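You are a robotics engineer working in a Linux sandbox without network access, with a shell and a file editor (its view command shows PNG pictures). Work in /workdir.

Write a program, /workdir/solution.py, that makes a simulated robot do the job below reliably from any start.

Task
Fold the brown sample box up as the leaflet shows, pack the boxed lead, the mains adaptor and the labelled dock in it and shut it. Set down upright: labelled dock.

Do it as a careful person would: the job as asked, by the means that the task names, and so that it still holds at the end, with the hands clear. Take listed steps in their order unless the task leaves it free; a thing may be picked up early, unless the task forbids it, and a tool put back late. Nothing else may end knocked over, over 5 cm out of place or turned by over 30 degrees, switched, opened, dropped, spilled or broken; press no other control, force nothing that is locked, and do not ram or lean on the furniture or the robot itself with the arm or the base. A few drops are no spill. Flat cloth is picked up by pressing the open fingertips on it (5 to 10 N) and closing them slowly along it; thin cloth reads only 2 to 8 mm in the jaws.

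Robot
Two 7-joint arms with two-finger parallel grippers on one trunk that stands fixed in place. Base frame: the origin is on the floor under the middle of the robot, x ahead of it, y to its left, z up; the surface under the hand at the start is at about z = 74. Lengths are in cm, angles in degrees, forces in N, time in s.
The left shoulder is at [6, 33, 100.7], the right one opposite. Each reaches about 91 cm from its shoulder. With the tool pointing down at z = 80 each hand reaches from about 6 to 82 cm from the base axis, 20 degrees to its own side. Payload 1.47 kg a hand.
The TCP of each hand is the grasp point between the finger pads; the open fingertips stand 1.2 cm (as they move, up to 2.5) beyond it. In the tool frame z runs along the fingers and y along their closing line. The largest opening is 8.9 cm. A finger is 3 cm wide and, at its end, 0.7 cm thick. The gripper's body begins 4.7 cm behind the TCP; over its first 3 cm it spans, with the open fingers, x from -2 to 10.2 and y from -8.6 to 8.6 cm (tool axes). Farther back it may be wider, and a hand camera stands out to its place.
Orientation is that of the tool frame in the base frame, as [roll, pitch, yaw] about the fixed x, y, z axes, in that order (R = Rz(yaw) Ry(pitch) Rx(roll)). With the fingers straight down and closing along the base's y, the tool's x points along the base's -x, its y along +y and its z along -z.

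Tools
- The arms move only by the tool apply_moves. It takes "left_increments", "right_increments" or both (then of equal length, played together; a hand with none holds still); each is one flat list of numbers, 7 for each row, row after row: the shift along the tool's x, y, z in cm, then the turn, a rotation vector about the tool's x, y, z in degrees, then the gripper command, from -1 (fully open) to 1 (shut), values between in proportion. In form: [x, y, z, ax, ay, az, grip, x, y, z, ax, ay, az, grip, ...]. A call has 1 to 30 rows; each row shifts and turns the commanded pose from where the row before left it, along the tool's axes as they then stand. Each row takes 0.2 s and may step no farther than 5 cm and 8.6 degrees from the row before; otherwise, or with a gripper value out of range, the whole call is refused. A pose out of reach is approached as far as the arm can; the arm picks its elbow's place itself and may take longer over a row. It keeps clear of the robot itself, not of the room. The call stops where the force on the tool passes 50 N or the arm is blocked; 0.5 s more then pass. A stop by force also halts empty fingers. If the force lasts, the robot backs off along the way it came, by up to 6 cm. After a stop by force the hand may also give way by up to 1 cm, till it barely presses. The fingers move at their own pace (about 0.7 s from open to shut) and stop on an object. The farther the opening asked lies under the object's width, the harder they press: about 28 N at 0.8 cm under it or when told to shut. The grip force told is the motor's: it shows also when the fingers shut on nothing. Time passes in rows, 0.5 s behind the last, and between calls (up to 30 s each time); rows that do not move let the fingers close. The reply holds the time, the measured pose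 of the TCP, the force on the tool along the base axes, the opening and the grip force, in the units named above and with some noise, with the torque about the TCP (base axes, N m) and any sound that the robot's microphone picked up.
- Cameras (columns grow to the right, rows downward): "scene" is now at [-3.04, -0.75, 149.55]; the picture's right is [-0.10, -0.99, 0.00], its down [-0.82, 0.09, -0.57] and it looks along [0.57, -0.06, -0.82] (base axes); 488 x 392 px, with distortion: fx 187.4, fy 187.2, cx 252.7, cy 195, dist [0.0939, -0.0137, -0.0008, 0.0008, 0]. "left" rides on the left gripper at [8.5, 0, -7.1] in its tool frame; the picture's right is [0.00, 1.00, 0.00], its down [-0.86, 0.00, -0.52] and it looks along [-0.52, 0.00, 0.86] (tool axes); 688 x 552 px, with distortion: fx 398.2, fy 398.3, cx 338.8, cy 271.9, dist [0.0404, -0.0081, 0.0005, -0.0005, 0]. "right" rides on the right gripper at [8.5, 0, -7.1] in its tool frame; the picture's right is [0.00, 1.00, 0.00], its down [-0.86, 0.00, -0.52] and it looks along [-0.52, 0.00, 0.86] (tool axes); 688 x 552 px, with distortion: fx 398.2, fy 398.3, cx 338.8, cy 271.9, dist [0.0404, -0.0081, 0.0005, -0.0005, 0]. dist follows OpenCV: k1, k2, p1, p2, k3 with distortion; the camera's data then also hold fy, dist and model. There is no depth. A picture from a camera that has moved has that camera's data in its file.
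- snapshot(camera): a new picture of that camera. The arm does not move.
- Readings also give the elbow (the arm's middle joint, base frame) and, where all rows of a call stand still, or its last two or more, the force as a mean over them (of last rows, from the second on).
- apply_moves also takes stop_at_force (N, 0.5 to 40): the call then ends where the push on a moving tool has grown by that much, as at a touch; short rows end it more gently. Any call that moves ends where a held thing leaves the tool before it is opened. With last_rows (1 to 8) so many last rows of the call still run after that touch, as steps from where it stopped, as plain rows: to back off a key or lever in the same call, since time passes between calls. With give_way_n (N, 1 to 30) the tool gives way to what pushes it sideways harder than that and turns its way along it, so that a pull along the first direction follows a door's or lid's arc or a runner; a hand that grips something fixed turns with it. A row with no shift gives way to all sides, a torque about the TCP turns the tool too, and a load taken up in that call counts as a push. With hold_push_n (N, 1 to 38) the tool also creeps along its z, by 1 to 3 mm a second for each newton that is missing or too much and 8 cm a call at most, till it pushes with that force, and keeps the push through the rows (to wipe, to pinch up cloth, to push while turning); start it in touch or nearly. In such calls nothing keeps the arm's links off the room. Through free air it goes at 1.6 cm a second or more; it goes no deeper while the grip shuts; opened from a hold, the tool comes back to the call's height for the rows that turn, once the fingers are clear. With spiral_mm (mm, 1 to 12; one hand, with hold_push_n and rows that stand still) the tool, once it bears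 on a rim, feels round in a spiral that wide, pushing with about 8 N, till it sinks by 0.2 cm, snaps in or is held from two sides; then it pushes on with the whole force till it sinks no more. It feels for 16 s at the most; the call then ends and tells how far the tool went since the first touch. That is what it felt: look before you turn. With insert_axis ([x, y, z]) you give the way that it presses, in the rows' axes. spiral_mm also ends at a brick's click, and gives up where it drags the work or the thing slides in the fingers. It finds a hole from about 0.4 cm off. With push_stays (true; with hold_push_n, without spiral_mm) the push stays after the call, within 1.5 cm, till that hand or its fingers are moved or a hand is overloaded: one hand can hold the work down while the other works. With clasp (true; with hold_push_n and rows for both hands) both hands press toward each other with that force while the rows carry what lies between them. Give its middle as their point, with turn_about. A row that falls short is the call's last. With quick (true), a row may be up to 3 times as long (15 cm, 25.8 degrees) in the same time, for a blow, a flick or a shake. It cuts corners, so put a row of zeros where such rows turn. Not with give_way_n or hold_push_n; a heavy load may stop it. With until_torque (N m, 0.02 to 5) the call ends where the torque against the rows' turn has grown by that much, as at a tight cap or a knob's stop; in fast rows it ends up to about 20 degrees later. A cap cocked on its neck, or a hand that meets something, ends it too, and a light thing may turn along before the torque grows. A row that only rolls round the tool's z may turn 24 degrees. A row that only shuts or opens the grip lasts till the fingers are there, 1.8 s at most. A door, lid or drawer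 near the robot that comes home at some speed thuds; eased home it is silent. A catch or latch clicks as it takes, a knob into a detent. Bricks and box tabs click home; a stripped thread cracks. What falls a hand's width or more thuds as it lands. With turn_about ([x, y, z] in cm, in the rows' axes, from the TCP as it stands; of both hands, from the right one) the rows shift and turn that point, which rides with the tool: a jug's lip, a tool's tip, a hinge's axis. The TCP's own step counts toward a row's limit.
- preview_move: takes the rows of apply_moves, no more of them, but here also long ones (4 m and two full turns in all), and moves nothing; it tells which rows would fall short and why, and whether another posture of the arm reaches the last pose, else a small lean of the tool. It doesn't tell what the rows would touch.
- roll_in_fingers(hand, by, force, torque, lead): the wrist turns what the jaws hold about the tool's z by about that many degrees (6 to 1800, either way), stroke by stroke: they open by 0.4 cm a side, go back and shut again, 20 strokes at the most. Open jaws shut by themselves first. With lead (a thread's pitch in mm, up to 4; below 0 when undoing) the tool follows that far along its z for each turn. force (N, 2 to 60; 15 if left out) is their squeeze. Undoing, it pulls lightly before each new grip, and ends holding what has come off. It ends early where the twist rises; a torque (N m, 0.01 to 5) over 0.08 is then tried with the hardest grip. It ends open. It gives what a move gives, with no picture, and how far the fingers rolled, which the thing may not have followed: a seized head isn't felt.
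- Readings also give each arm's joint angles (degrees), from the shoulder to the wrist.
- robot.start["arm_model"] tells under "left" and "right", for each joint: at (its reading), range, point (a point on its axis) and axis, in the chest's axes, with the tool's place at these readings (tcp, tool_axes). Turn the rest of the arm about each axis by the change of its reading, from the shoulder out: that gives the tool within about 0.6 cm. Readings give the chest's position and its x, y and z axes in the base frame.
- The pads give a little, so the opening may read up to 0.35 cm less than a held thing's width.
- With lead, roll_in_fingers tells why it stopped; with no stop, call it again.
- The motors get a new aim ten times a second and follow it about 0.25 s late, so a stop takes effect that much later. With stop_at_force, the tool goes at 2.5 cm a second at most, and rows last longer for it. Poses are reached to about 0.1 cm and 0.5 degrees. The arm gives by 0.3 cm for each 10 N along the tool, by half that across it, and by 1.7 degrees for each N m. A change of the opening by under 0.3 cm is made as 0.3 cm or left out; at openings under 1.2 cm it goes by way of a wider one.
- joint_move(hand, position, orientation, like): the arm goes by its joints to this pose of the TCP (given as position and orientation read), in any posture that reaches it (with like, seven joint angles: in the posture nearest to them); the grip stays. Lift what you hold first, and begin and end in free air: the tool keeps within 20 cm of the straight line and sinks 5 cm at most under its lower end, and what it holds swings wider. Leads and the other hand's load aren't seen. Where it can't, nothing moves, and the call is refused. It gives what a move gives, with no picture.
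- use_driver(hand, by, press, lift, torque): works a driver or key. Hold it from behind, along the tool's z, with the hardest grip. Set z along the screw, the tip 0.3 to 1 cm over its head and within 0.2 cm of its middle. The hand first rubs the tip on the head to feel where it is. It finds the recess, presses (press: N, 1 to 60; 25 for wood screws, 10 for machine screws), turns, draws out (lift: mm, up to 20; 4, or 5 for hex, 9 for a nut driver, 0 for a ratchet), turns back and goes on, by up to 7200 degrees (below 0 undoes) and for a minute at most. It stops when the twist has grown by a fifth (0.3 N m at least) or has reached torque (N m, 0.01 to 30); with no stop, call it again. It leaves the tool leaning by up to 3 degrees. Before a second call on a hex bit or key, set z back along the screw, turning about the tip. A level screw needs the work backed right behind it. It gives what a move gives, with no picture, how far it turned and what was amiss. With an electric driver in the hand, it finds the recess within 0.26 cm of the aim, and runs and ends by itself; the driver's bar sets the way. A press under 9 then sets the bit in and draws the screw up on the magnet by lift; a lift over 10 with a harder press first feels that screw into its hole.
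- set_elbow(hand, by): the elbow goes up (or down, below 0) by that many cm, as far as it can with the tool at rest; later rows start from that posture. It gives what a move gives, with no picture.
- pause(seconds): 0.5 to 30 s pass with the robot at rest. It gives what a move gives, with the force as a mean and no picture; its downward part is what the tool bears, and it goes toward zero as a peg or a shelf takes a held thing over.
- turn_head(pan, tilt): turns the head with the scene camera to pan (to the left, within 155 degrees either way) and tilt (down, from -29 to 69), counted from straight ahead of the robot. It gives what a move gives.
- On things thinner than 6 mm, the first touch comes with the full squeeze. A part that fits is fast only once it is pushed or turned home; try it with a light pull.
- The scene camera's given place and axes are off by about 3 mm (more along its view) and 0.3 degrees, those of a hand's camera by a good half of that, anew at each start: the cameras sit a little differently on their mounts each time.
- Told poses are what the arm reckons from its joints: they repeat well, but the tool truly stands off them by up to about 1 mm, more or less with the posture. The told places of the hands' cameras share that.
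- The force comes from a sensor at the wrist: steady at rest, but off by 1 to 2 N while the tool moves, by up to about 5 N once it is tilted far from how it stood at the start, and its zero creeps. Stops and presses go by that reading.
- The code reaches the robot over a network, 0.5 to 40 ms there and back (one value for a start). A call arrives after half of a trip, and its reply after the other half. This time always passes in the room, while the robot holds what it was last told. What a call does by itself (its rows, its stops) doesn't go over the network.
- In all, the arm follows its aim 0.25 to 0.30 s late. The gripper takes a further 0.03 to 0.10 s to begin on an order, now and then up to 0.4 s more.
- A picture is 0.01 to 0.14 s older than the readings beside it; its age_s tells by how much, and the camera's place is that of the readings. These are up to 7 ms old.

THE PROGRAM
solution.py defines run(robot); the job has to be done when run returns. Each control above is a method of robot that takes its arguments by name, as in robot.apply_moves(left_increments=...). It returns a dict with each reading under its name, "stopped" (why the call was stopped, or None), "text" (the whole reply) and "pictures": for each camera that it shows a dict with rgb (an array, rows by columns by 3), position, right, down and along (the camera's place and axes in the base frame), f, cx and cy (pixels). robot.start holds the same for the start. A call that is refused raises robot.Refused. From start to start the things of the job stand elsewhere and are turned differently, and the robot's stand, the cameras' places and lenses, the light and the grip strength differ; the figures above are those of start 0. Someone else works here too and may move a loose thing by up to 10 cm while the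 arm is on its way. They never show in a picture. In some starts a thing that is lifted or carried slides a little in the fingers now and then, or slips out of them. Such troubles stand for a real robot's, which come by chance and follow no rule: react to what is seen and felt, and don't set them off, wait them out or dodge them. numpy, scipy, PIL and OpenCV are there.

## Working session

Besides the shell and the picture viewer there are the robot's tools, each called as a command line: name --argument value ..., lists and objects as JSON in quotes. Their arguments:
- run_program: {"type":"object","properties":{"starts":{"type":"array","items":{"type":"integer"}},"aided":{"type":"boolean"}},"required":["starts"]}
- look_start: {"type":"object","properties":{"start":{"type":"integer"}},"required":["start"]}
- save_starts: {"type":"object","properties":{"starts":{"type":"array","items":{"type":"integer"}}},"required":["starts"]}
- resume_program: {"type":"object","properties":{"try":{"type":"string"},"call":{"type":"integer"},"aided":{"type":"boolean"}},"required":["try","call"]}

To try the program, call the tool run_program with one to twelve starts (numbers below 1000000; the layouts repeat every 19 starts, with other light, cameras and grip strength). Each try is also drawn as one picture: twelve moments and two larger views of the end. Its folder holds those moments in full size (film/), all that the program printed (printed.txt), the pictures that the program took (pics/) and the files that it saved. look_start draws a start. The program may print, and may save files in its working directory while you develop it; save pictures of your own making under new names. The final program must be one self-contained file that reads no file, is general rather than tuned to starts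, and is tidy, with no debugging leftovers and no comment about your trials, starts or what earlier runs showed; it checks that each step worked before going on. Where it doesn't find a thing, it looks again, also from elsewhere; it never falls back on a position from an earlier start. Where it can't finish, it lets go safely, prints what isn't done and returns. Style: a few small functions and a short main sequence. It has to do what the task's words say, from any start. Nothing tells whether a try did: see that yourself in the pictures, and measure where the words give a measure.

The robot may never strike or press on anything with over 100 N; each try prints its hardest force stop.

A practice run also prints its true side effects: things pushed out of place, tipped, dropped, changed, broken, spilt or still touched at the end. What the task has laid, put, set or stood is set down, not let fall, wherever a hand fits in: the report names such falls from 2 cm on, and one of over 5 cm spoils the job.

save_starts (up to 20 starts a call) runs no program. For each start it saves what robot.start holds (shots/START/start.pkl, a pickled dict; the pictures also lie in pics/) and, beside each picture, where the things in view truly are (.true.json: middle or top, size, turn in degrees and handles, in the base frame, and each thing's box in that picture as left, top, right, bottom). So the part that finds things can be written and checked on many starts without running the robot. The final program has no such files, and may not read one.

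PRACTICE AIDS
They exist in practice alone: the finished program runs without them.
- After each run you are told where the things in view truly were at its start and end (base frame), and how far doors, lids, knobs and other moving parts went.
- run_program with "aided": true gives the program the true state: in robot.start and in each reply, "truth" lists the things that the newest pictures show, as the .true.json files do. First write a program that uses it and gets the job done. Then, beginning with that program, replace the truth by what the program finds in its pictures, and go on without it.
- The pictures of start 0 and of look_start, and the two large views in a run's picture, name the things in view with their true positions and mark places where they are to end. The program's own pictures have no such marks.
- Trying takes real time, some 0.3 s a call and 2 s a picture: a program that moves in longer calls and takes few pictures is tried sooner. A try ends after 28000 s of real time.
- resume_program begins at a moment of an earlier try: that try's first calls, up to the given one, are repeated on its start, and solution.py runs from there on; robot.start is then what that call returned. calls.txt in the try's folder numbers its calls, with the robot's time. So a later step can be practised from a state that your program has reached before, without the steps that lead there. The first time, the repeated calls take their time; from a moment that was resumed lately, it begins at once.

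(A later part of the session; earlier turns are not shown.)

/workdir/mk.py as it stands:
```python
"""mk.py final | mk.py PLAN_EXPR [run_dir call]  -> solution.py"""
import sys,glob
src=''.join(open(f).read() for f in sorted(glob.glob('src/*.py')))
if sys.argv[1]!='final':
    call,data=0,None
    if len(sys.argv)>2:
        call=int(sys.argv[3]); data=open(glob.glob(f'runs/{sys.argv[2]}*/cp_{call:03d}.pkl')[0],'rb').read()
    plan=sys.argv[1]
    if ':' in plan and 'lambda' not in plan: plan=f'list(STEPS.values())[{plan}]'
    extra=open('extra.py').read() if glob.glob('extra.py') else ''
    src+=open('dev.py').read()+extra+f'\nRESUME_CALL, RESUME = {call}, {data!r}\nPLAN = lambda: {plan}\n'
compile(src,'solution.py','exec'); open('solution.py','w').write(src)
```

View /workdir/v.png

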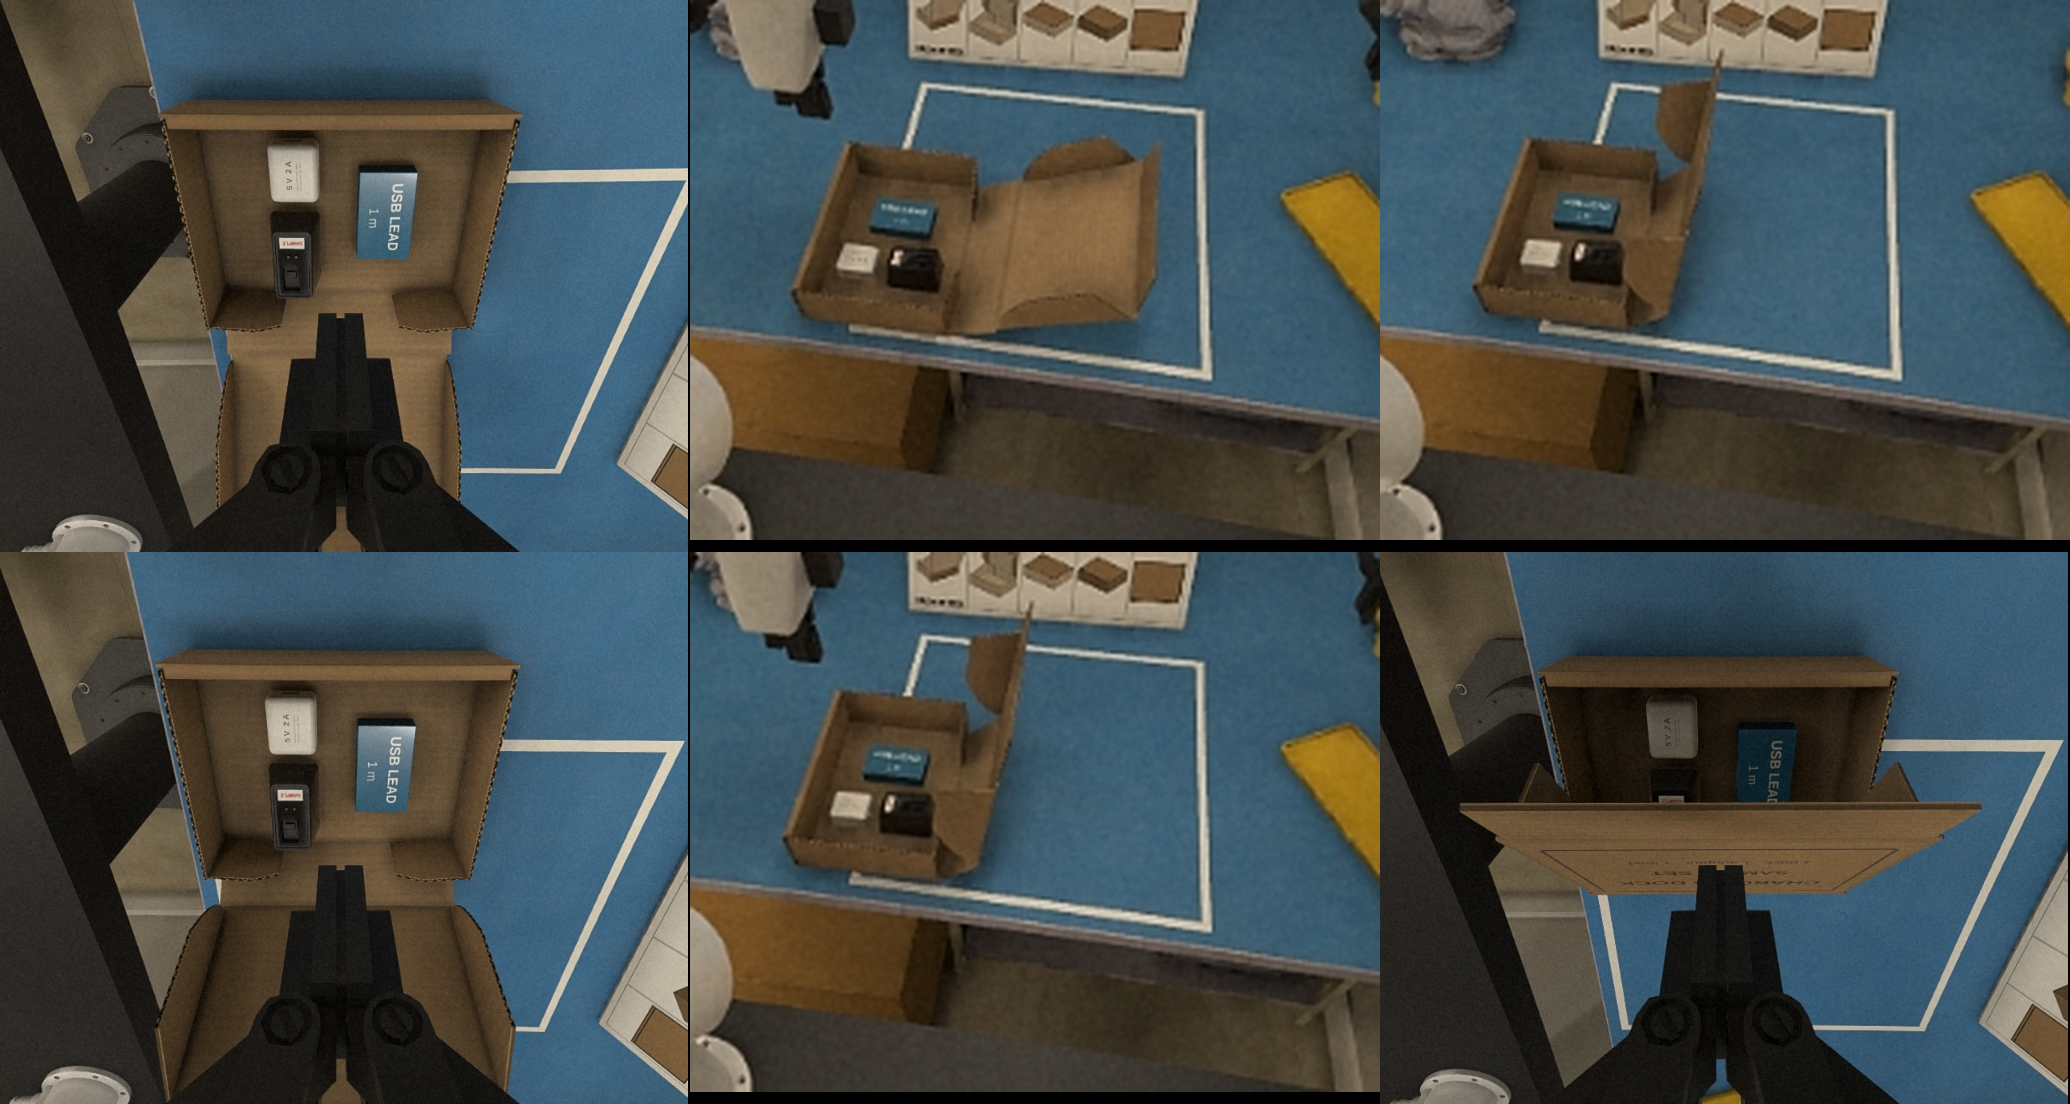

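```bash
cd /workdir && for d in runs/054_start* runs/055_start* runs/059_start*; do n=$(grep -n "STEP shut" $d/log.txt | cut -d: -f1); [ -n "$n" ] && { echo "== $d"; tail -n +$n $d/log.txt | grep -E "FIT" | head -1 | sed 's/.*err/err/' | cut -c1-30; tail -n +$n $d/log.txt | grep close_lid | sed -n '8,12p' | sed -E 's/^[0-9]+ [0-9]+s apply +//; s/ w[0-9.]+\/[0-9]+//g' | cut -c1-190; }; done | head -90
```

```text
== runs/054_start1
err(0.0,-0.1,-0.3) tilt 0/0 fr
close_lid<shut l[43.5 32.7 89.2] F[ 0.1 -0.3 -0.1]   
close_lid<shut l[43.4 30.2 83.3] F[-0.1  3.  -1. ] r[43.1 17.9 85.1] F[ 0.5 -3.4  2.8] {li=68 fl=110}  
close_lid<shut l[43.4 30.3 82.5] F[-0.6  2.8  2.1] r[43.2 18.6 84.7] F[-0.2 -4.5  4.3] {li=72 fl=112 box[ 43.2  21.3  74.1 179.    0. ]}  
close_lid<shut l[43.5 32.1 80.1] F[ 0.1  2.1 -0.8] {li=75 fl=99}  
close_lid<shut r[43.2 23.3 82.3] F[-0.1  0.   0. ] {ba=88 li=94 fl=86 box[ 43.1  20.9  74.1 178.    0. ]}  
== runs/054_start13
err(-0.0,0.0,-0.1) tilt 0/0 fr
close_lid<shut l[43.1 33.2 89.2] F[ 0.   0.4 -0.2]   
close_lid<shut l[43.1 30.6 83.3] F[ 1.4  3.4 -1.4] r[43.4 18.2 85. ] F[-0.4 -3.7  4.6] {li=68 fl=113}  
close_lid<shut l[43.1 30.8 82.6] F[-0.8  2.8  2.9] r[43.4 18.8 84.6] F[-0.4 -4.5  4.7] {li=73 fl=115}  
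close_lid<shut l[43.1 32.6 80.1] F[ 0.2  2.8 -0.4] {to=89 li=76 fl=99}  
close_lid<shut r[43.3 23.5 82.3] F[-1.4 -1.7  4. ] {li=92 fl=88}  
== runs/054_start15
err(0.1,-0.0,0.2) tilt 0/0 fr=
close_lid<shut l[43.  33.2 89.2] F[-1.5  0.5  0.5] {box[ 43.   21.5  74.1 179.    0. ] lead[46.7 21.6 75.3 90.   0. ]}  
close_lid<shut l[43.  30.6 83.2] F[-0.9  3.6 -0.6] r[42.8 18.2 84.8] F[-1.4 -2.6  3.6] {li=70 fl=112 dock[39.1 18.6 76.7  0.   0. ]}  
close_lid<shut l[43.  30.7 82.5] F[-2.4  2.8  5. ] r[42.9 18.9 84.4] F[-1.6 -3.9  5.6] {li=74 fl=114}  
close_lid<shut l[43.  32.5 80.1] F[-1.5  2.1  0.7] {li=78 fl=98}  
close_lid<shut r[42.8 23.6 82.2] F[-1.1 -0.2  6.1] {li=92 fl=88 e-+=90}  
== runs/054_start17
err(0.0,0.1,0.0) tilt 0/0 fr=8
close_lid<shut l[43.4 33.  89.1] F[-1.2 -0.4  0. ] {to=89}  
close_lid<shut l[43.3 30.5 83.1] F[-0.5  2.4 -1. ] r[43.  18.5 84.9] F[ 1.6 -3.1  4.1] {li=71 fl=111 box[ 43.1  21.3  74.1 179.    0. ] adaptor[ 39.5  25.3  75.6 -91.    0. ] dock[39.2 18.3 
close_lid<shut l[43.3 30.6 82.3] F[-2.1  2.7  5.3] r[43.  19.1 84.4] F[ 1.5 -3.6  5.1] {li=75}  
close_lid<shut l[43.4 32.4 79.9] F[-1.5  1.8  0.4] {li=78 fl=98}  
close_lid<shut r[43.  23.8 82.2] F[-0.6 -1.9  5.9] {li=92 fl=88}  
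== runs/054_start18
err(-0.0,-0.0,0.1) tilt 0/0 fr
close_lid<shut l[43.5 32.4 89.3] F[-0.4  0.7  0.3]   
close_lid<shut l[43.4 29.9 83.3] F[ 0.3  4.1 -0.6] r[43.  17.8 84.8] F[ 1.  -5.9  5.1] {li=71 fl=111}  
close_lid<shut l[43.4 29.9 82.5] F[-0.8  3.8  1.9] r[43.  18.3 84.4] F[ 0.  -7.5  6.6] {li=75 fl=113 box[ 43.2  20.8  74.1 179.    0. ]}  
close_lid<shut l[43.5 31.6 80.2] F[-0.3  2.4  0.1] {li=79 fl=97}  
close_lid<shut r[42.9 23.1 82.3] F[-0.8 -2.7  6.3] {li=92 fl=88}  
== runs/054_start8
err(-0.1,0.0,-0.1) tilt 0/0 fr
close_lid<shut l[43.1 33.2 89.2] F[ 0.5  0.3 -0.2] {in=90}  
close_lid<shut l[43.1 30.6 83.2] F[ 0.6  2.7 -1.2] r[43.1 18.2 85.1] F[ 3.  -3.7  2.7] {li=68 fl=110 box[  43.2   21.6   74.1 -180.     0. ] lead[47.1 21.5 75.3 91.   0. ] adaptor[39.  25.1 
close_lid<shut l[43.1 30.7 82.5] F[-0.3  2.5  3.3] r[43.1 18.9 84.6] F[ 3.1 -3.8  3.1] {li=72 fl=112}  
close_lid<shut l[43.1 32.5 80.1] F[ 0.4  2.9 -0.1] {li=74 fl=99}  
close_lid<shut r[43.  23.5 82.3] F[ 1.6 -0.5  1.5] {li=92 fl=88 e-+=91}  
== runs/055_start0
err(-0.1,0.2,-0.0) tilt 0/0 fr
close_lid<shut l[43.2 33.5 89.2] F[-1.1 -0.3  0.6] {lead[ 47.1  22.1  75.3 -91.    0. ]}  
close_lid<shut l[43.3 31.1 83.2] F[-0.4  3.2 -0.3] r[43.1 19.  84.8] F[ 1.7 -5.   0.5] {li=72 fl=110 dock[ 39.2  18.8  76.7 179.    0. ]}  
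close_lid<shut l[43.2 31.1 82.3] F[-1.4  3.5  2.1] r[43.2 19.6 84.4] F[ 1.1 -5.7  1.9] {li=76 fl=111}  
close_lid<shut l[43.3 32.9 80. ] F[-1.4  2.   0.3] {li=79 fl=97}  
close_lid<shut r[43.2 24.2 82.3] F[-0.2 -3.9  5.2] {li=92 fl=88 e-+=93}  
== runs/055_start10
err(0.0,0.1,0.1) tilt 0/0 fr=8
close_lid<shut r[ 47.  -10.1  89.2] F[-0.2 -0.3  0.9]   
close_lid<shut l[46.7  4.5 85. ] F[-0.5  5.3  3.2] r[46.9 -7.6 83.2] F[-0.4 -3.5  0. ] {li=70 fl=110 box[46.7  1.4 74.1  1.   0. ] lead[ 50.7   1.7  75.3 -90.    0. ]}  
close_lid<shut l[46.8  4.  84.5] F[-0.4  6.   4.3] r[46.9 -7.7 82.5] F[-0.6 -3.1  3.4] {li=74 fl=112}  
close_lid<shut r[47.  -9.5 80.1] F[ 0.2 -2.8  0.3] {li=76 fl=99}  
close_lid<shut l[46.8 -0.7 82.2] F[-0.5  1.6  2.4] {li=92 fl=88 e-+=92}  
== runs/055_start12
err(-0.0,0.1,0.1) tilt 0/0 fr=
close_lid<shut l[43.4 33.1 89.1] F[-0.6 -0.1 -0.2] {in=90}  
close_lid<shut l[43.4 30.6 83.1] F[ 0.   2.6 -1.9] r[42.7 18.6 84.8] F[ 1.2 -4.   3.1] {li=70 fl=111 box[ 43.3  21.6  74.1 179.    0. ]}  
close_lid<shut l[43.4 30.7 82.4] F[-1.6  2.3  3.7] r[42.7 19.1 84.5] F[ 1.3 -4.8  3.7] {li=74 adaptor[ 39.4  25.6  75.6 -90.    0. ]}  
close_lid<shut l[43.4 32.5 79.9] F[ 0.   1.6 -0.8] {li=77 fl=98}  
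close_lid<shut r[42.7 23.8 82.1] F[ 0.9 -1.1  2.4] {ba=88 li=94 fl=86}  
== runs/055_start16
err(0.0,0.1,-0.3) tilt 0/0 fr=
close_lid<shut l[43.1 33.3 89.1] F[ 0.2  0.7 -0.4]   
close_lid<shut l[43.1 30.8 83.2] F[ 1.2  3.3 -1.2] r[43.3 18.3 84.9] F[-0.4 -2.9  3.8] {li=68 fl=114 adaptor[39.3 25.7 75.6 90.   0. ]}  
close_lid<shut l[43.1 30.9 82.6] F[-1.6  3.   6. ] r[43.3 18.7 84.6] F[-1.2 -5.9  5.4] {li=72 fl=115 box[ 43.3  22.1  74.1 180.    0. ] lead[47.2 22.3 75.3 89.   0. ] dock[39.4 18.8 76.7  0.
close_lid<shut l[43.1 32.6 80. ] F[ 0.4  1.6 -0.2] {li=75 fl=99 box[ 43.2  21.5  74.1 180.    0. ] lead[47.2 21.7 75.3 89.   0. ] adaptor[39.2 25.2 75.6 90.   0. ] dock[39.3 18.2 76.7 -1.   
close_lid<shut r[43.2 23.5 82.2] F[-0.6 -1.2  3.4] {li=92 fl=88}  
== runs/055_start2
err(-0.1,-0.1,0.8) tilt 0/0 fr
close_lid<shut l[43.  33.1 89.2] F[-0.1  0.6  0.2]   
close_lid<shut l[43.  30.6 83.3] F[ 0.6  2.8 -0.7] r[43.5 18.1 85.1] F[ 1.  -3.8  3. ] {li=68 fl=112 adaptor[ 39.5  25.1  75.6 -88.    0. ]}  
close_lid<shut l[43.1 30.7 82.5] F[-1.   2.4  3.6] r[43.5 18.6 84.7] F[ 1.3 -4.8  3.8] {li=72 fl=113 box[  43.4   21.8   74.1 -179.     0. ]}  
close_lid<shut l[43.  32.5 80.1] F[ 0.4  3.1 -0.4] {li=74 fl=99}  
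close_lid<shut r[43.3 23.4 82.3] F[-0.1  0.3  1. ] {li=92 fl=88 box[  43.4   21.3   74.1 -179.     0. ]}  
== runs/055_start4
err(0.1,-0.1,-0.1) tilt 0/0 fr
close_lid<shut l[43.5 32.8 89.2] F[0.  0.1 1.1]   
close_lid<shut l[43.4 30.4 83.2] F[ 0.6  4.1 -0.1] r[43.1 18.1 84.6] F[-0.8 -4.   4. ] {li=73 fl=112}  
close_lid<shut l[43.4 30.4 82.4] F[-0.7  3.2  4.1] r[43.1 18.6 84.2] F[-1.5 -5.8  6.3] {li=76 fl=113}  
close_lid<shut l[43.5 32.2 80. ] F[0.7 1.5 1.2] {ba=89 li=81 fl=96}  
close_lid<shut r[43.2 23.4 82.3] F[-2.5 -4.4  8.7] {ba=90 li=92 fl=88 e-+=92}  
== runs/055_start5
err(-0.1,-0.0,-0.1) tilt 0/0 f
close_lid<shut l[43.2 33.  89.2] F[ 0.6 -1.1 -0.3]   
close_lid<shut l[43.1 30.5 83.2] F[ 0.7  2.6 -1.9] r[43.2 18.2 84.7] F[ 1.1 -5.1  3.7] {li=72 fl=110 lead[46.7 21.6 75.3 90.   0. ] dock[39.3 19.1 76.7 -1.   0. ]}  
close_lid<shut l[43.2 30.5 82.5] F[0.1 2.1 1.9] r[43.2 18.8 84.3] F[ 0.2 -6.5  5.7] {li=75 fl=112}  
close_lid<shut l[43.2 32.3 80.1] F[ 0.8  0.8 -0.2] {li=79 fl=98}  
```

```bash
cd /workdir && python3 mk.py 0:
```

```text
(no output)
```

run_program --starts '[98,105,106,107,108,109]' --aided true

```text
start 98: the program ran to its end; ended at 1091 s after 481 calls; force stops 0; side effects: none; picture: runs/064_start98/film.png
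truly, at the start (base frame, cm): brown sample box middle [47.6, 16.8, 74.1], turned -151.0 degrees; boxed lead middle [41.6, -42.3, 75.4], turned 121.0 degrees; brown sample box inside top [47.7, 16.6, 74.3], turned -151.0 degrees; mains adaptor middle [48.8, -38.3, 75.7], turned 116.0 degrees; labelled dock middle [56.3, -34.3, 76.8], turned 123.0 degrees; brown sample box back wall middle [53.3, 6.4, 74.1], turned to -0.0 degrees (shut 90.0, open 0.0); brown sample box right back ear middle [40.5, 0.0, 74.1], turned to 0.0 degrees (shut 90.0, open 0.0); brown sample box right side middle [35.0, 9.9, 74.1], turned to 0.0 degrees (shut 90.0, open 0.0); brown sample box lid middle [58.8, -3.4, 74.1], turned to 0.0 degrees (shut 90.0, open 0.0); brown sample box right lid wing middle [47.5, -10.1, 74.1], turned to 0.0 degrees (shut 90.0, open 0.0); brown sample box front wall middle [41.8, 27.1, 74.1], turned to -0.0 degrees (shut 90.0, open 0.0); brown sample box right front ear middle [29.6, 19.7, 74.1], turned to -0.0 degrees (shut 90.0, open 0.0); brown sample box left back ear middle [65.5, 13.9, 74.1], turned to 0.0 degrees (shut 90.0, open 0.0); brown sample box left side middle [60.1, 23.7, 74.1], turned to 0.0 degrees (shut 90.0, open 0.0); brown sample box wall top middle [40.2, 30.2, 74.1], turned to -0.0 degrees (shut 90.0, open 0.0); brown sample box left lid wing middle [70.5, 2.6, 74.1], turned to 0.0 degrees (shut 90.0, open 0.0)
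truly, at the end (base frame, cm): yellow tray middle [48.8, -38.3, 74.6], turned 119.0 degrees; brown sample box wall top middle [43.2, 29.7, 80.4], turned to 94.7 degrees (shut 90.0, open 0.0); brown sample box front wall middle [43.2, 30.1, 77.3], turned to 89.6 degrees (shut 90.0, open 0.0); brown sample box inner wall middle [43.2, 29.4, 77.3], turned to 85.5 degrees (shut 90.0, open 0.0); brown sample box lid flap middle [43.2, 29.0, 77.2], turned to 85.0 degrees (shut 90.0, open 0.0); brown sample box lid middle [43.1, 20.7, 80.2], turned to 93.8 degrees (shut 90.0, open 0.0); polishing cloth middle [84.4, -47.8, 76.2], its own corners [[84.2, -45.5, 74.3], [74.8, -48.6, 74.1], [86.6, -44.5, 79.1], [95.9, -49.1, 74.1]], 19% lying open; brown sample box right side middle [32.0, 21.5, 77.3], turned to 89.8 degrees (shut 90.0, open 0.0); brown sample box right lid wing middle [32.4, 21.1, 77.7], turned to 89.5 degrees (shut 90.0, open 0.0)
truly, parts that move: brown sample box back wall turns from 90 (shut) to 0 (open) degrees: -0 at the start, -6.2 to 90.4 on the way, 88.1 at the end; brown sample box right back ear turns from 90 (shut) to 0 (open) degrees: 0 at the start, -53.7 to 143.8 on the way, 89.5 at the end; brown sample box right side turns from 90 (shut) to 0 (open) degrees: 0 at the start, 0 to 153.6 on the way, 89.8 at the end; brown sample box lid turns from 90 (shut) to 0 (open) degrees: 0 at the start, -1.3 to 93.8 on the way, 93.8 at the end; brown sample box right lid wing turns from 90 (shut) to 0 (open) degrees: 0 at the start, 0 to 152.3 on the way, 89.5 at the end; brown sample box front wall turns from 90 (shut) to 0 (open) degrees: -0 at the start, -0 to 90.6 on the way, 89.6 at the end; brown sample box right front ear turns from 90 (shut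) to 0 (open) degrees: -0 at the start, -53.7 to 145.6 on the way, 89.6 at the end; brown sample box left back ear turns from 90 (shut) to 0 (open) degrees: 0 at the start, -31.6 to 142.8 on the way, 89.5 at the end
DONE
t=1090 calls=481 (42.9,21.6,89.2) err(-0.2,0.2,-0.8) tilt 0/0 fr=90/90 to=89/95 in=90/86 ba=89/88 li=91/94 fl=87/85 s+=90/90 w+=90/90 e++=86/90 e-+=86/90 s-=90/90 w-=91/92 e+-=86/90 e--=87/90

start 105: the program ran to its end; ended at 1259 s after 588 calls; force stops 0; side effects: none; picture: runs/064_start105/film.png
truly, at the start (base frame, cm): brown sample box middle [57.1, 26.3, 74.1], turned -20.0 degrees; boxed lead middle [58.2, -38.2, 75.4], turned -167.0 degrees; brown sample box inside top [57.1, 26.5, 74.3], turned -20.0 degrees; mains adaptor middle [56.7, -30.2, 75.7], turned -172.0 degrees; labelled dock middle [55.0, -21.8, 76.8], turned -165.0 degrees; brown sample box left front ear middle [39.7, 20.8, 74.1], turned to -0.0 degrees (shut 90.0, open 0.0); brown sample box left side middle [43.6, 31.3, 74.1], turned to 0.0 degrees (shut 90.0, open 0.0); brown sample box front wall middle [52.9, 15.2, 74.1], turned to -0.0 degrees (shut 90.0, open 0.0); brown sample box wall top middle [51.7, 12.0, 74.1], turned to 0.0 degrees (shut 90.0, open 0.0); brown sample box inner wall middle [50.5, 8.8, 74.1], turned to 0.0 degrees (shut 90.0, open 0.0); yellow tray middle [56.7, -30.2, 74.6], turned -169.0 degrees; brown sample box left back ear middle [47.6, 41.9, 74.1], turned to 0.0 degrees (shut 90.0, open 0.0); brown sample box back wall middle [61.2, 37.4, 74.1], turned to -0.0 degrees (shut 90.0, open 0.0); brown sample box right front ear middle [66.5, 10.8, 74.1], turned to -0.0 degrees (shut 90.0, open 0.0); brown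 sample box right side middle [70.5, 21.3, 74.1], turned to 0.0 degrees (shut 90.0, open 0.0)
truly, at the end (base frame, cm): brown sample box middle [47.3, 2.3, 74.1], turned 2.0 degrees; boxed lead middle [51.0, 3.1, 75.3], turned -88.0 degrees; brown sample box inside top [47.2, 2.4, 74.3], turned 2.0 degrees; mains adaptor middle [43.5, -1.5, 75.6], turned -88.0 degrees; labelled dock middle [43.3, 6.4, 76.7], turned -178.0 degrees; yellow tray middle [56.8, -30.3, 74.6], turned -169.0 degrees; brown sample box wall top middle [47.6, -6.1, 80.4], turned to 94.0 degrees (shut 90.0, open 0.0); brown sample box front wall middle [47.6, -6.4, 77.3], turned to 89.6 degrees (shut 90.0, open 0.0); brown sample box inner wall middle [47.5, -5.8, 77.3], turned to 86.4 degrees (shut 90.0, open 0.0); brown sample box lid flap middle [47.5, -5.3, 77.2], turned to 84.8 degrees (shut 90.0, open 0.0); brown sample box lid middle [47.2, 3.0, 80.2], turned to 93.9 degrees (shut 90.0, open 0.0); brown sample box right side middle [58.4, 2.7, 77.3], turned to 89.7 degrees (shut 90.0, open 0.0); brown sample box left lid wing middle [36.6, 2.3, 77.7], turned to 90.4 degrees (shut 90.0, open 0.0); brown sample box left side middle [36.1, 1.9, 77.3], turned to 89.7 degrees (shut 90.0, open 0.0)
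truly, parts that move: brown sample box left front ear turns from 90 (shut) to 0 (open) degrees: -0 at the start, -30.8 to 142.4 on the way, 89.6 at the end; brown sample box left side turns from 90 (shut) to 0 (open) degrees: 0 at the start, 0 to 147.8 on the way, 89.7 at the end; brown sample box front wall turns from 90 (shut) to 0 (open) degrees: -0 at the start, -1.1 to 91.1 on the way, 89.6 at the end; brown sample box wall top turns from 90 (shut) to 0 (open) degrees: 0 at the start, -0.1 to 94 on the way, 94 at the end; brown sample box inner wall turns from 90 (shut) to 0 (open) degrees: 0 at the start, 0 to 120 on the way, 86.4 at the end; brown sample box left back ear turns from 90 (shut) to 0 (open) degrees: 0 at the start, -30.7 to 143.2 on the way, 89.5 at the end; brown sample box back wall turns from 90 (shut) to 0 (open) degrees: -0 at the start, -3.1 to 90.4 on the way, 88.1 at the end; brown sample box right front ear turns from 90 (shut) to 0 (open) degrees: -0 at the start, -27.9 to 144.7 on the way, 89.6 at the end
Not yet: stopped in row 6 (right hand): the held thing left the tool; the commanded pose is now the measured one
Not yet: stopped in row 12 (right hand): the held thing left the tool; the commanded pose is now the measured one
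DONE
t=1258 calls=588 (47.0,2.1,-89.9) err(-0.3,-0.2,-1.9) tilt 0/0 fr=86/90 to=90/94 in=90/86 ba=88/88 li=91/94 fl=87/85 s+=89/90 w+=92/91 e++=86/90 e-+=86/90 s-=89/90 w-=91/90 e+-=85/90 e--=85/90

start 106: the program ran to its end; ended at 1207 s after 551 calls; force stops 0; side effects: none; picture: runs/064_start106/film.png
truly, at the start (base frame, cm): brown sample box middle [59.5, 28.0, 74.1], turned 142.0 degrees; boxed lead middle [65.7, -38.3, 75.4], turned -175.0 degrees; brown sample box inside top [59.4, 27.9, 74.3], turned 142.0 degrees; mains adaptor middle [65.3, -30.1, 75.7], turned 180.0 degrees; labelled dock middle [64.9, -21.7, 76.8], turned -173.0 degrees; brown sample box back wall middle [52.3, 18.6, 74.1], turned to -0.0 degrees (shut 90.0, open 0.0); brown sample box right back ear middle [41.3, 27.8, 74.1], turned to 0.0 degrees (shut 90.0, open 0.0); brown sample box right side middle [48.2, 36.7, 74.1], turned to 0.0 degrees (shut 90.0, open 0.0); brown sample box lid middle [45.4, 9.7, 74.1], turned to -0.0 degrees (shut 90.0, open 0.0); brown sample box right lid wing middle [34.8, 17.4, 74.1], turned to 0.0 degrees (shut 90.0, open 0.0); brown sample box left back ear middle [64.0, 10.4, 74.1], turned to 0.0 degrees (shut 90.0, open 0.0); brown sample box left side middle [70.9, 19.3, 74.1], turned to 0.0 degrees (shut 90.0, open 0.0); brown sample box front wall middle [66.7, 37.4, 74.1], turned to -0.0 degrees (shut 90.0, open 0.0); yellow tray middle [65.3, -30.1, 74.6], turned -177.0 degrees; brown sample box right front ear middle [55.1, 45.7, 74.1], turned to -0.0 degrees (shut 90.0, open 0.0); brown sample box lid flap middle [38.8, 1.1, 74.1], turned to -0.0 degrees (shut 90.0, open 0.0)
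truly, at the end (base frame, cm): yellow tray middle [65.3, -30.1, 74.6], turned -177.0 degrees; brown sample box wall top middle [47.1, 25.9, 80.4], turned to 94.0 degrees (shut 90.0, open 0.0); brown sample box front wall middle [47.2, 26.2, 77.3], turned to 89.6 degrees (shut 90.0, open 0.0); brown sample box inner wall middle [47.1, 25.6, 77.3], turned to 86.3 degrees (shut 90.0, open 0.0); brown sample box lid flap middle [47.1, 25.1, 77.2], turned to 85.1 degrees (shut 90.0, open 0.0)
truly, parts that move: brown sample box back wall turns from 90 (shut) to 0 (open) degrees: -0 at the start, -0.8 to 90.5 on the way, 88.1 at the end; brown sample box right back ear turns from 90 (shut) to 0 (open) degrees: 0 at the start, -40.3 to 144.9 on the way, 89.5 at the end; brown sample box right side turns from 90 (shut) to 0 (open) degrees: 0 at the start, 0 to 150 on the way, 89.7 at the end; brown sample box lid turns from 90 (shut) to 0 (open) degrees: -0 at the start, -1.4 to 93.8 on the way, 93.7 at the end; brown sample box right lid wing turns from 90 (shut) to 0 (open) degrees: 0 at the start, 0 to 153.1 on the way, 89.9 at the end; brown sample box left back ear turns from 90 (shut) to 0 (open) degrees: 0 at the start, -27.9 to 142.1 on the way, 89.5 at the end; brown sample box left side turns from 90 (shut) to 0 (open) degrees: 0 at the start, 0 to 147.1 on the way, 89.7 at the end; brown sample box front wall turns from 90 (shut) to 0 (open) degrees: -0 at the start, -0 to 90.7 on the way, 89.6 at the end
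DONE
t=1205 calls=551 (46.9,17.8,88.3) err(-0.1,0.2,-0.7) tilt 0/0 fr=92/90 to=90/94 in=90/86 ba=90/88 li=91/94 fl=87/85 s+=88/90 w+=91/90 e++=88/90 e-+=85/90 s-=91/90 w-=93/92 e+-=86/90 e--=86/90

start 107: the program ran to its end; ended at 1091 s after 485 calls; force stops 0; side effects: none; picture: runs/064_start107/film.png
truly, at the start (base frame, cm): brown sample box middle [57.3, 33.4, 74.1], turned 162.0 degrees; boxed lead middle [39.7, -37.8, 75.4], turned 160.0 degrees; brown sample box inside top [57.3, 33.3, 74.3], turned 162.0 degrees; mains adaptor middle [42.7, -30.2, 75.7], turned 155.0 degrees; labelled dock middle [45.9, -22.3, 76.8], turned 162.0 degrees; brown sample box right lid wing middle [37.6, 15.1, 74.1], turned to 0.0 degrees (shut 90.0, open 0.0); brown sample box right back ear middle [40.3, 27.1, 74.1], turned to 0.0 degrees (shut 90.0, open 0.0); brown sample box lid middle [50.2, 11.4, 74.1], turned to 0.0 degrees (shut 90.0, open 0.0); brown sample box back wall middle [53.7, 22.2, 74.1], turned to -0.0 degrees (shut 90.0, open 0.0); yellow tray middle [42.7, -30.2, 74.6], turned 158.0 degrees; brown sample box lid flap middle [46.9, 1.1, 74.1], turned to -0.0 degrees (shut 90.0, open 0.0); brown sample box right side middle [43.7, 37.8, 74.1], turned to 0.0 degrees (shut 90.0, open 0.0); brown sample box left lid wing middle [62.6, 7.0, 74.1], turned to 0.0 degrees (shut 90.0, open 0.0); brown sample box left back ear middle [67.5, 18.3, 74.1], turned to 0.0 degrees (shut 90.0, open 0.0); brown sample box left side middle [70.9, 29.0, 74.1], turned to 0.0 degrees (shut 90.0, open 0.0); brown sample box right front ear middle [47.2, 48.5, 74.1], turned to -0.0 degrees (shut 90.0, open 0.0)
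truly, at the end (base frame, cm): yellow tray middle [42.8, -30.2, 74.6], turned 158.0 degrees; brown sample box wall top middle [43.1, 29.7, 80.4], turned to 94.5 degrees (shut 90.0, open 0.0); polishing cloth middle [79.4, -37.8, 76.2], its own corners [[79.2, -35.5, 74.3], [69.8, -38.6, 74.1], [81.6, -34.5, 79.1], [90.9, -39.0, 74.1]], 19% lying open; brown sample box front wall middle [43.1, 30.1, 77.3], turned to 89.6 degrees (shut 90.0, open 0.0); brown sample box inner wall middle [43.1, 29.4, 77.3], turned to 85.8 degrees (shut 90.0, open 0.0); brown sample box lid flap middle [43.1, 28.9, 77.2], turned to 84.8 degrees (shut 90.0, open 0.0); brown sample box lid middle [43.0, 20.7, 80.2], turned to 93.9 degrees (shut 90.0, open 0.0); grey t-shirt middle [77.8, 61.6, 78.4], its own corners (two of the hem, then the upper outer ends) [[78.5, 52.3, 74.3], [75.9, 62.7, 74.2], [90.2, 53.6, 75.2], [71.8, 54.8, 74.1]], the middle of its top edge [80.9, 72.6, 74.4], 12% lying open; brown sample box right side middle [31.8, 21.6, 77.3], turned to 89.8 degrees (shut 90.0, open 0.0); brown sample box right lid wing middle [32.3, 21.1, 77.7], turned to 90.1 degrees (shut 90.0, open 0.0)
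truly, parts that move: brown sample box right lid wing turns from 90 (shut) to 0 (open) degrees: 0 at the start, 0 to 153.3 on the way, 90.1 at the end; brown sample box right back ear turns from 90 (shut) to 0 (open) degrees: 0 at the start, -45.9 to 145.5 on the way, 89.5 at the end; brown sample box lid turns from 90 (shut) to 0 (open) degrees: 0 at the start, -1.3 to 93.9 on the way, 93.9 at the end; brown sample box back wall turns from 90 (shut) to 0 (open) degrees: -0 at the start, -1.2 to 90.4 on the way, 88.1 at the end; brown sample box lid flap turns from 90 (shut) to 0 (open) degrees: -0 at the start, -0 to 110.9 on the way, 84.8 at the end; brown sample box right side turns from 90 (shut) to 0 (open) degrees: 0 at the start, 0 to 151.5 on the way, 89.8 at the end; brown sample box left lid wing turns from 90 (shut) to 0 (open) degrees: 0 at the start, 0 to 155.5 on the way, 91.5 at the end; brown sample box left back ear turns from 90 (shut) to 0 (open) degrees: 0 at the start, -33.7 to 142.2 on the way, 89.5 at the end
DONE
t=1089 calls=485 (43.0,21.6,89.4) err(0.0,0.2,0.4) tilt 0/0 fr=89/90 to=90/94 in=90/86 ba=89/88 li=91/94 fl=87/85 s+=89/90 w+=90/90 e++=88/90 e-+=86/90 s-=92/90 w-=92/92 e+-=88/90 e--=85/90

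start 108: the program ran to its end; ended at 1172 s after 527 calls; force stops 0; side effects: none; picture: runs/064_start108/film.png
truly, at the start (base frame, cm): brown sample box middle [44.6, 25.9, 74.1], turned -160.0 degrees; boxed lead middle [54.5, -23.2, 75.4], turned -57.0 degrees; brown sample box inside top [44.7, 25.8, 74.3], turned -160.0 degrees; mains adaptor middle [47.4, -27.4, 75.7], turned -62.0 degrees; labelled dock middle [40.1, -31.7, 76.8], turned -55.0 degrees; brown sample box back wall middle [48.7, 14.8, 74.1], turned to -0.0 degrees (shut 90.0, open 0.0); brown sample box right back ear middle [35.1, 10.4, 74.1], turned to 0.0 degrees (shut 90.0, open 0.0); brown sample box lid middle [52.6, 4.2, 74.1], turned to 0.0 degrees (shut 90.0, open 0.0); brown sample box right side middle [31.2, 21.0, 74.1], turned to 0.0 degrees (shut 90.0, open 0.0); yellow tray middle [47.4, -27.4, 74.6], turned -59.0 degrees; brown sample box right lid wing middle [40.4, -0.7, 74.1], turned to 0.0 degrees (shut 90.0, open 0.0); brown sample box left back ear middle [61.9, 20.3, 74.1], turned to 0.0 degrees (shut 90.0, open 0.0); brown sample box left side middle [58.1, 30.9, 74.1], turned to 0.0 degrees (shut 90.0, open 0.0); brown sample box left lid wing middle [65.1, 8.4, 74.1], turned to 0.0 degrees (shut 90.0, open 0.0); brown sample box front wall middle [40.5, 37.0, 74.1], turned to -0.0 degrees (shut 90.0, open 0.0); brown sample box right front ear middle [27.3, 31.5, 74.1], turned to -0.0 degrees (shut 90.0, open 0.0)
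truly, at the end (base frame, cm): yellow tray middle [47.4, -27.4, 74.6], turned -59.0 degrees; polishing cloth middle [74.4, -37.8, 76.2], its own corners [[74.2, -35.4, 74.3], [64.8, -38.6, 74.1], [76.6, -34.5, 79.1], [85.9, -39.0, 74.1]], 19% lying open; brown sample box wall top middle [43.4, 29.7, 80.4], turned to 94.7 degrees (shut 90.0, open 0.0); brown sample box front wall middle [43.4, 30.1, 77.3], turned to 89.6 degrees (shut 90.0, open 0.0); brown sample box inner wall middle [43.4, 29.4, 77.3], turned to 85.6 degrees (shut 90.0, open 0.0); brown sample box lid flap middle [43.4, 29.0, 77.1], turned to 84.8 degrees (shut 90.0, open 0.0); grey t-shirt middle [72.7, 61.7, 78.4], its own corners (two of the hem, then the upper outer ends) [[73.5, 52.3, 74.3], [70.9, 62.7, 74.2], [85.2, 53.6, 75.2], [66.8, 54.9, 74.1]], the middle of its top edge [75.9, 72.6, 74.4], 12% lying open; brown sample box lid middle [43.3, 20.7, 80.1], turned to 94.0 degrees (shut 90.0, open 0.0); brown sample box right side middle [32.2, 21.6, 77.3], turned to 89.8 degrees (shut 90.0, open 0.0); brown sample box right lid wing middle [32.6, 21.1, 77.7], turned to 90.2 degrees (shut 90.0, open 0.0)
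truly, parts that move: brown sample box back wall turns from 90 (shut) to 0 (open) degrees: -0 at the start, -5.7 to 90.4 on the way, 88.1 at the end; brown sample box right back ear turns from 90 (shut) to 0 (open) degrees: 0 at the start, -50.7 to 145.4 on the way, 89.5 at the end; brown sample box lid turns from 90 (shut) to 0 (open) degrees: 0 at the start, -1.3 to 94.2 on the way, 94 at the end; brown sample box right side turns from 90 (shut) to 0 (open) degrees: 0 at the start, 0 to 152.8 on the way, 89.8 at the end; brown sample box right lid wing turns from 90 (shut) to 0 (open) degrees: 0 at the start, 0 to 153.7 on the way, 90.2 at the end; brown sample box left back ear turns from 90 (shut) to 0 (open) degrees: 0 at the start, -32.8 to 145.2 on the way, 89.5 at the end; brown sample box left side turns from 90 (shut) to 0 (open) degrees: 0 at the start, 0 to 148.3 on the way, 89.8 at the end; brown sample box left lid wing turns from 90 (shut) to 0 (open) degrees: 0 at the start, 0 to 154.9 on the way, 90.8 at the end
DONE
t=1171 calls=527 (43.2,21.8,88.9) err(-0.1,0.4,-0.1) tilt 0/0 fr=88/90 to=90/95 in=90/86 ba=90/88 li=91/94 fl=87/85 s+=90/90 w+=91/90 e++=86/90 e-+=86/90 s-=90/90 w-=92/91 e+-=86/90 e--=86/90

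start 109: the program ran to its end; ended at 1080 s after 480 calls; force stops 0; side effects: none; picture: runs/064_start109/film.png
truly, at the start (base frame, cm): brown sample box middle [47.4, 26.8, 74.1], turned -149.0 degrees; boxed lead middle [56.1, -32.7, 75.4], turned -156.0 degrees; brown sample box inside top [47.5, 26.6, 74.3], turned -149.0 degrees; mains adaptor middle [53.1, -25.1, 75.7], turned -161.0 degrees; labelled dock middle [50.0, -17.2, 76.8], turned -154.0 degrees; brown sample box right side middle [35.2, 19.4, 74.1], turned to 0.0 degrees (shut 90.0, open 0.0); brown sample box right back ear middle [41.0, 9.8, 74.1], turned to 0.0 degrees (shut 90.0, open 0.0); brown sample box back wall middle [53.5, 16.6, 74.1], turned to -0.0 degrees (shut 90.0, open 0.0); brown sample box right front ear middle [29.4, 29.1, 74.1], turned to -0.0 degrees (shut 90.0, open 0.0); yellow tray middle [53.1, -25.1, 74.6], turned -158.0 degrees; brown sample box front wall middle [41.3, 36.9, 74.1], turned to -0.0 degrees (shut 90.0, open 0.0); brown sample box right lid wing middle [48.3, -0.1, 74.1], turned to 0.0 degrees (shut 90.0, open 0.0); brown sample box lid middle [59.4, 7.0, 74.1], turned to 0.0 degrees (shut 90.0, open 0.0); brown sample box wall top middle [39.5, 39.9, 74.1], turned to -0.0 degrees (shut 90.0, open 0.0); brown sample box left side middle [59.7, 34.2, 74.1], turned to 0.0 degrees (shut 90.0, open 0.0); brown sample box left back ear middle [65.5, 24.5, 74.1], turned to 0.0 degrees (shut 90.0, open 0.0)
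truly, at the end (base frame, cm): yellow tray middle [53.1, -25.1, 74.6], turned -158.0 degrees; brown sample box wall top middle [43.3, 30.8, 80.4], turned to 94.8 degrees (shut 90.0, open 0.0); brown sample box front wall middle [43.3, 31.2, 77.3], turned to 89.6 degrees (shut 90.0, open 0.0); brown sample box inner wall middle [43.2, 30.5, 77.3], turned to 85.6 degrees (shut 90.0, open 0.0); brown sample box lid flap middle [43.2, 30.1, 77.1], turned to 84.5 degrees (shut 90.0, open 0.0); polishing cloth middle [84.4, -37.8, 76.2], its own corners [[84.2, -35.4, 74.3], [74.8, -38.6, 74.1], [86.6, -34.5, 79.1], [95.9, -39.0, 74.1]], 19% lying open; brown sample box lid middle [43.0, 21.8, 80.1], turned to 94.2 degrees (shut 90.0, open 0.0); brown sample box right side middle [31.9, 22.8, 77.3], turned to 89.8 degrees (shut 90.0, open 0.0); brown sample box right lid wing middle [32.4, 22.3, 77.7], turned to 90.9 degrees (shut 90.0, open 0.0)
truly, parts that move: brown sample box right side turns from 90 (shut) to 0 (open) degrees: 0 at the start, 0 to 152.6 on the way, 89.8 at the end; brown sample box right back ear turns from 90 (shut) to 0 (open) degrees: 0 at the start, -50 to 145.1 on the way, 89.5 at the end; brown sample box back wall turns from 90 (shut) to 0 (open) degrees: -0 at the start, -0.3 to 90.4 on the way, 88.1 at the end; brown sample box right front ear turns from 90 (shut) to 0 (open) degrees: -0 at the start, -50.1 to 144 on the way, 89.6 at the end; brown sample box front wall turns from 90 (shut) to 0 (open) degrees: -0 at the start, -0.3 to 90.5 on the way, 89.6 at the end; brown sample box right lid wing turns from 90 (shut) to 0 (open) degrees: 0 at the start, 0 to 154.7 on the way, 90.9 at the end; brown sample box lid turns from 90 (shut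) to 0 (open) degrees: 0 at the start, -1.4 to 94.2 on the way, 94.2 at the end; brown sample box wall top turns from 90 (shut) to 0 (open) degrees: -0 at the start, -0.1 to 98.3 on the way, 94.8 at the end
DONE
t=1078 calls=480 (42.5,22.6,89.0) err(-0.5,0.1,0.0) tilt 0/0 fr=90/90 to=90/95 in=90/86 ba=90/88 li=91/94 fl=87/84 s+=92/90 w+=92/91 e++=86/90 e-+=86/90 s-=88/90 w-=93/92 e+-=86/90 e--=86/90
```

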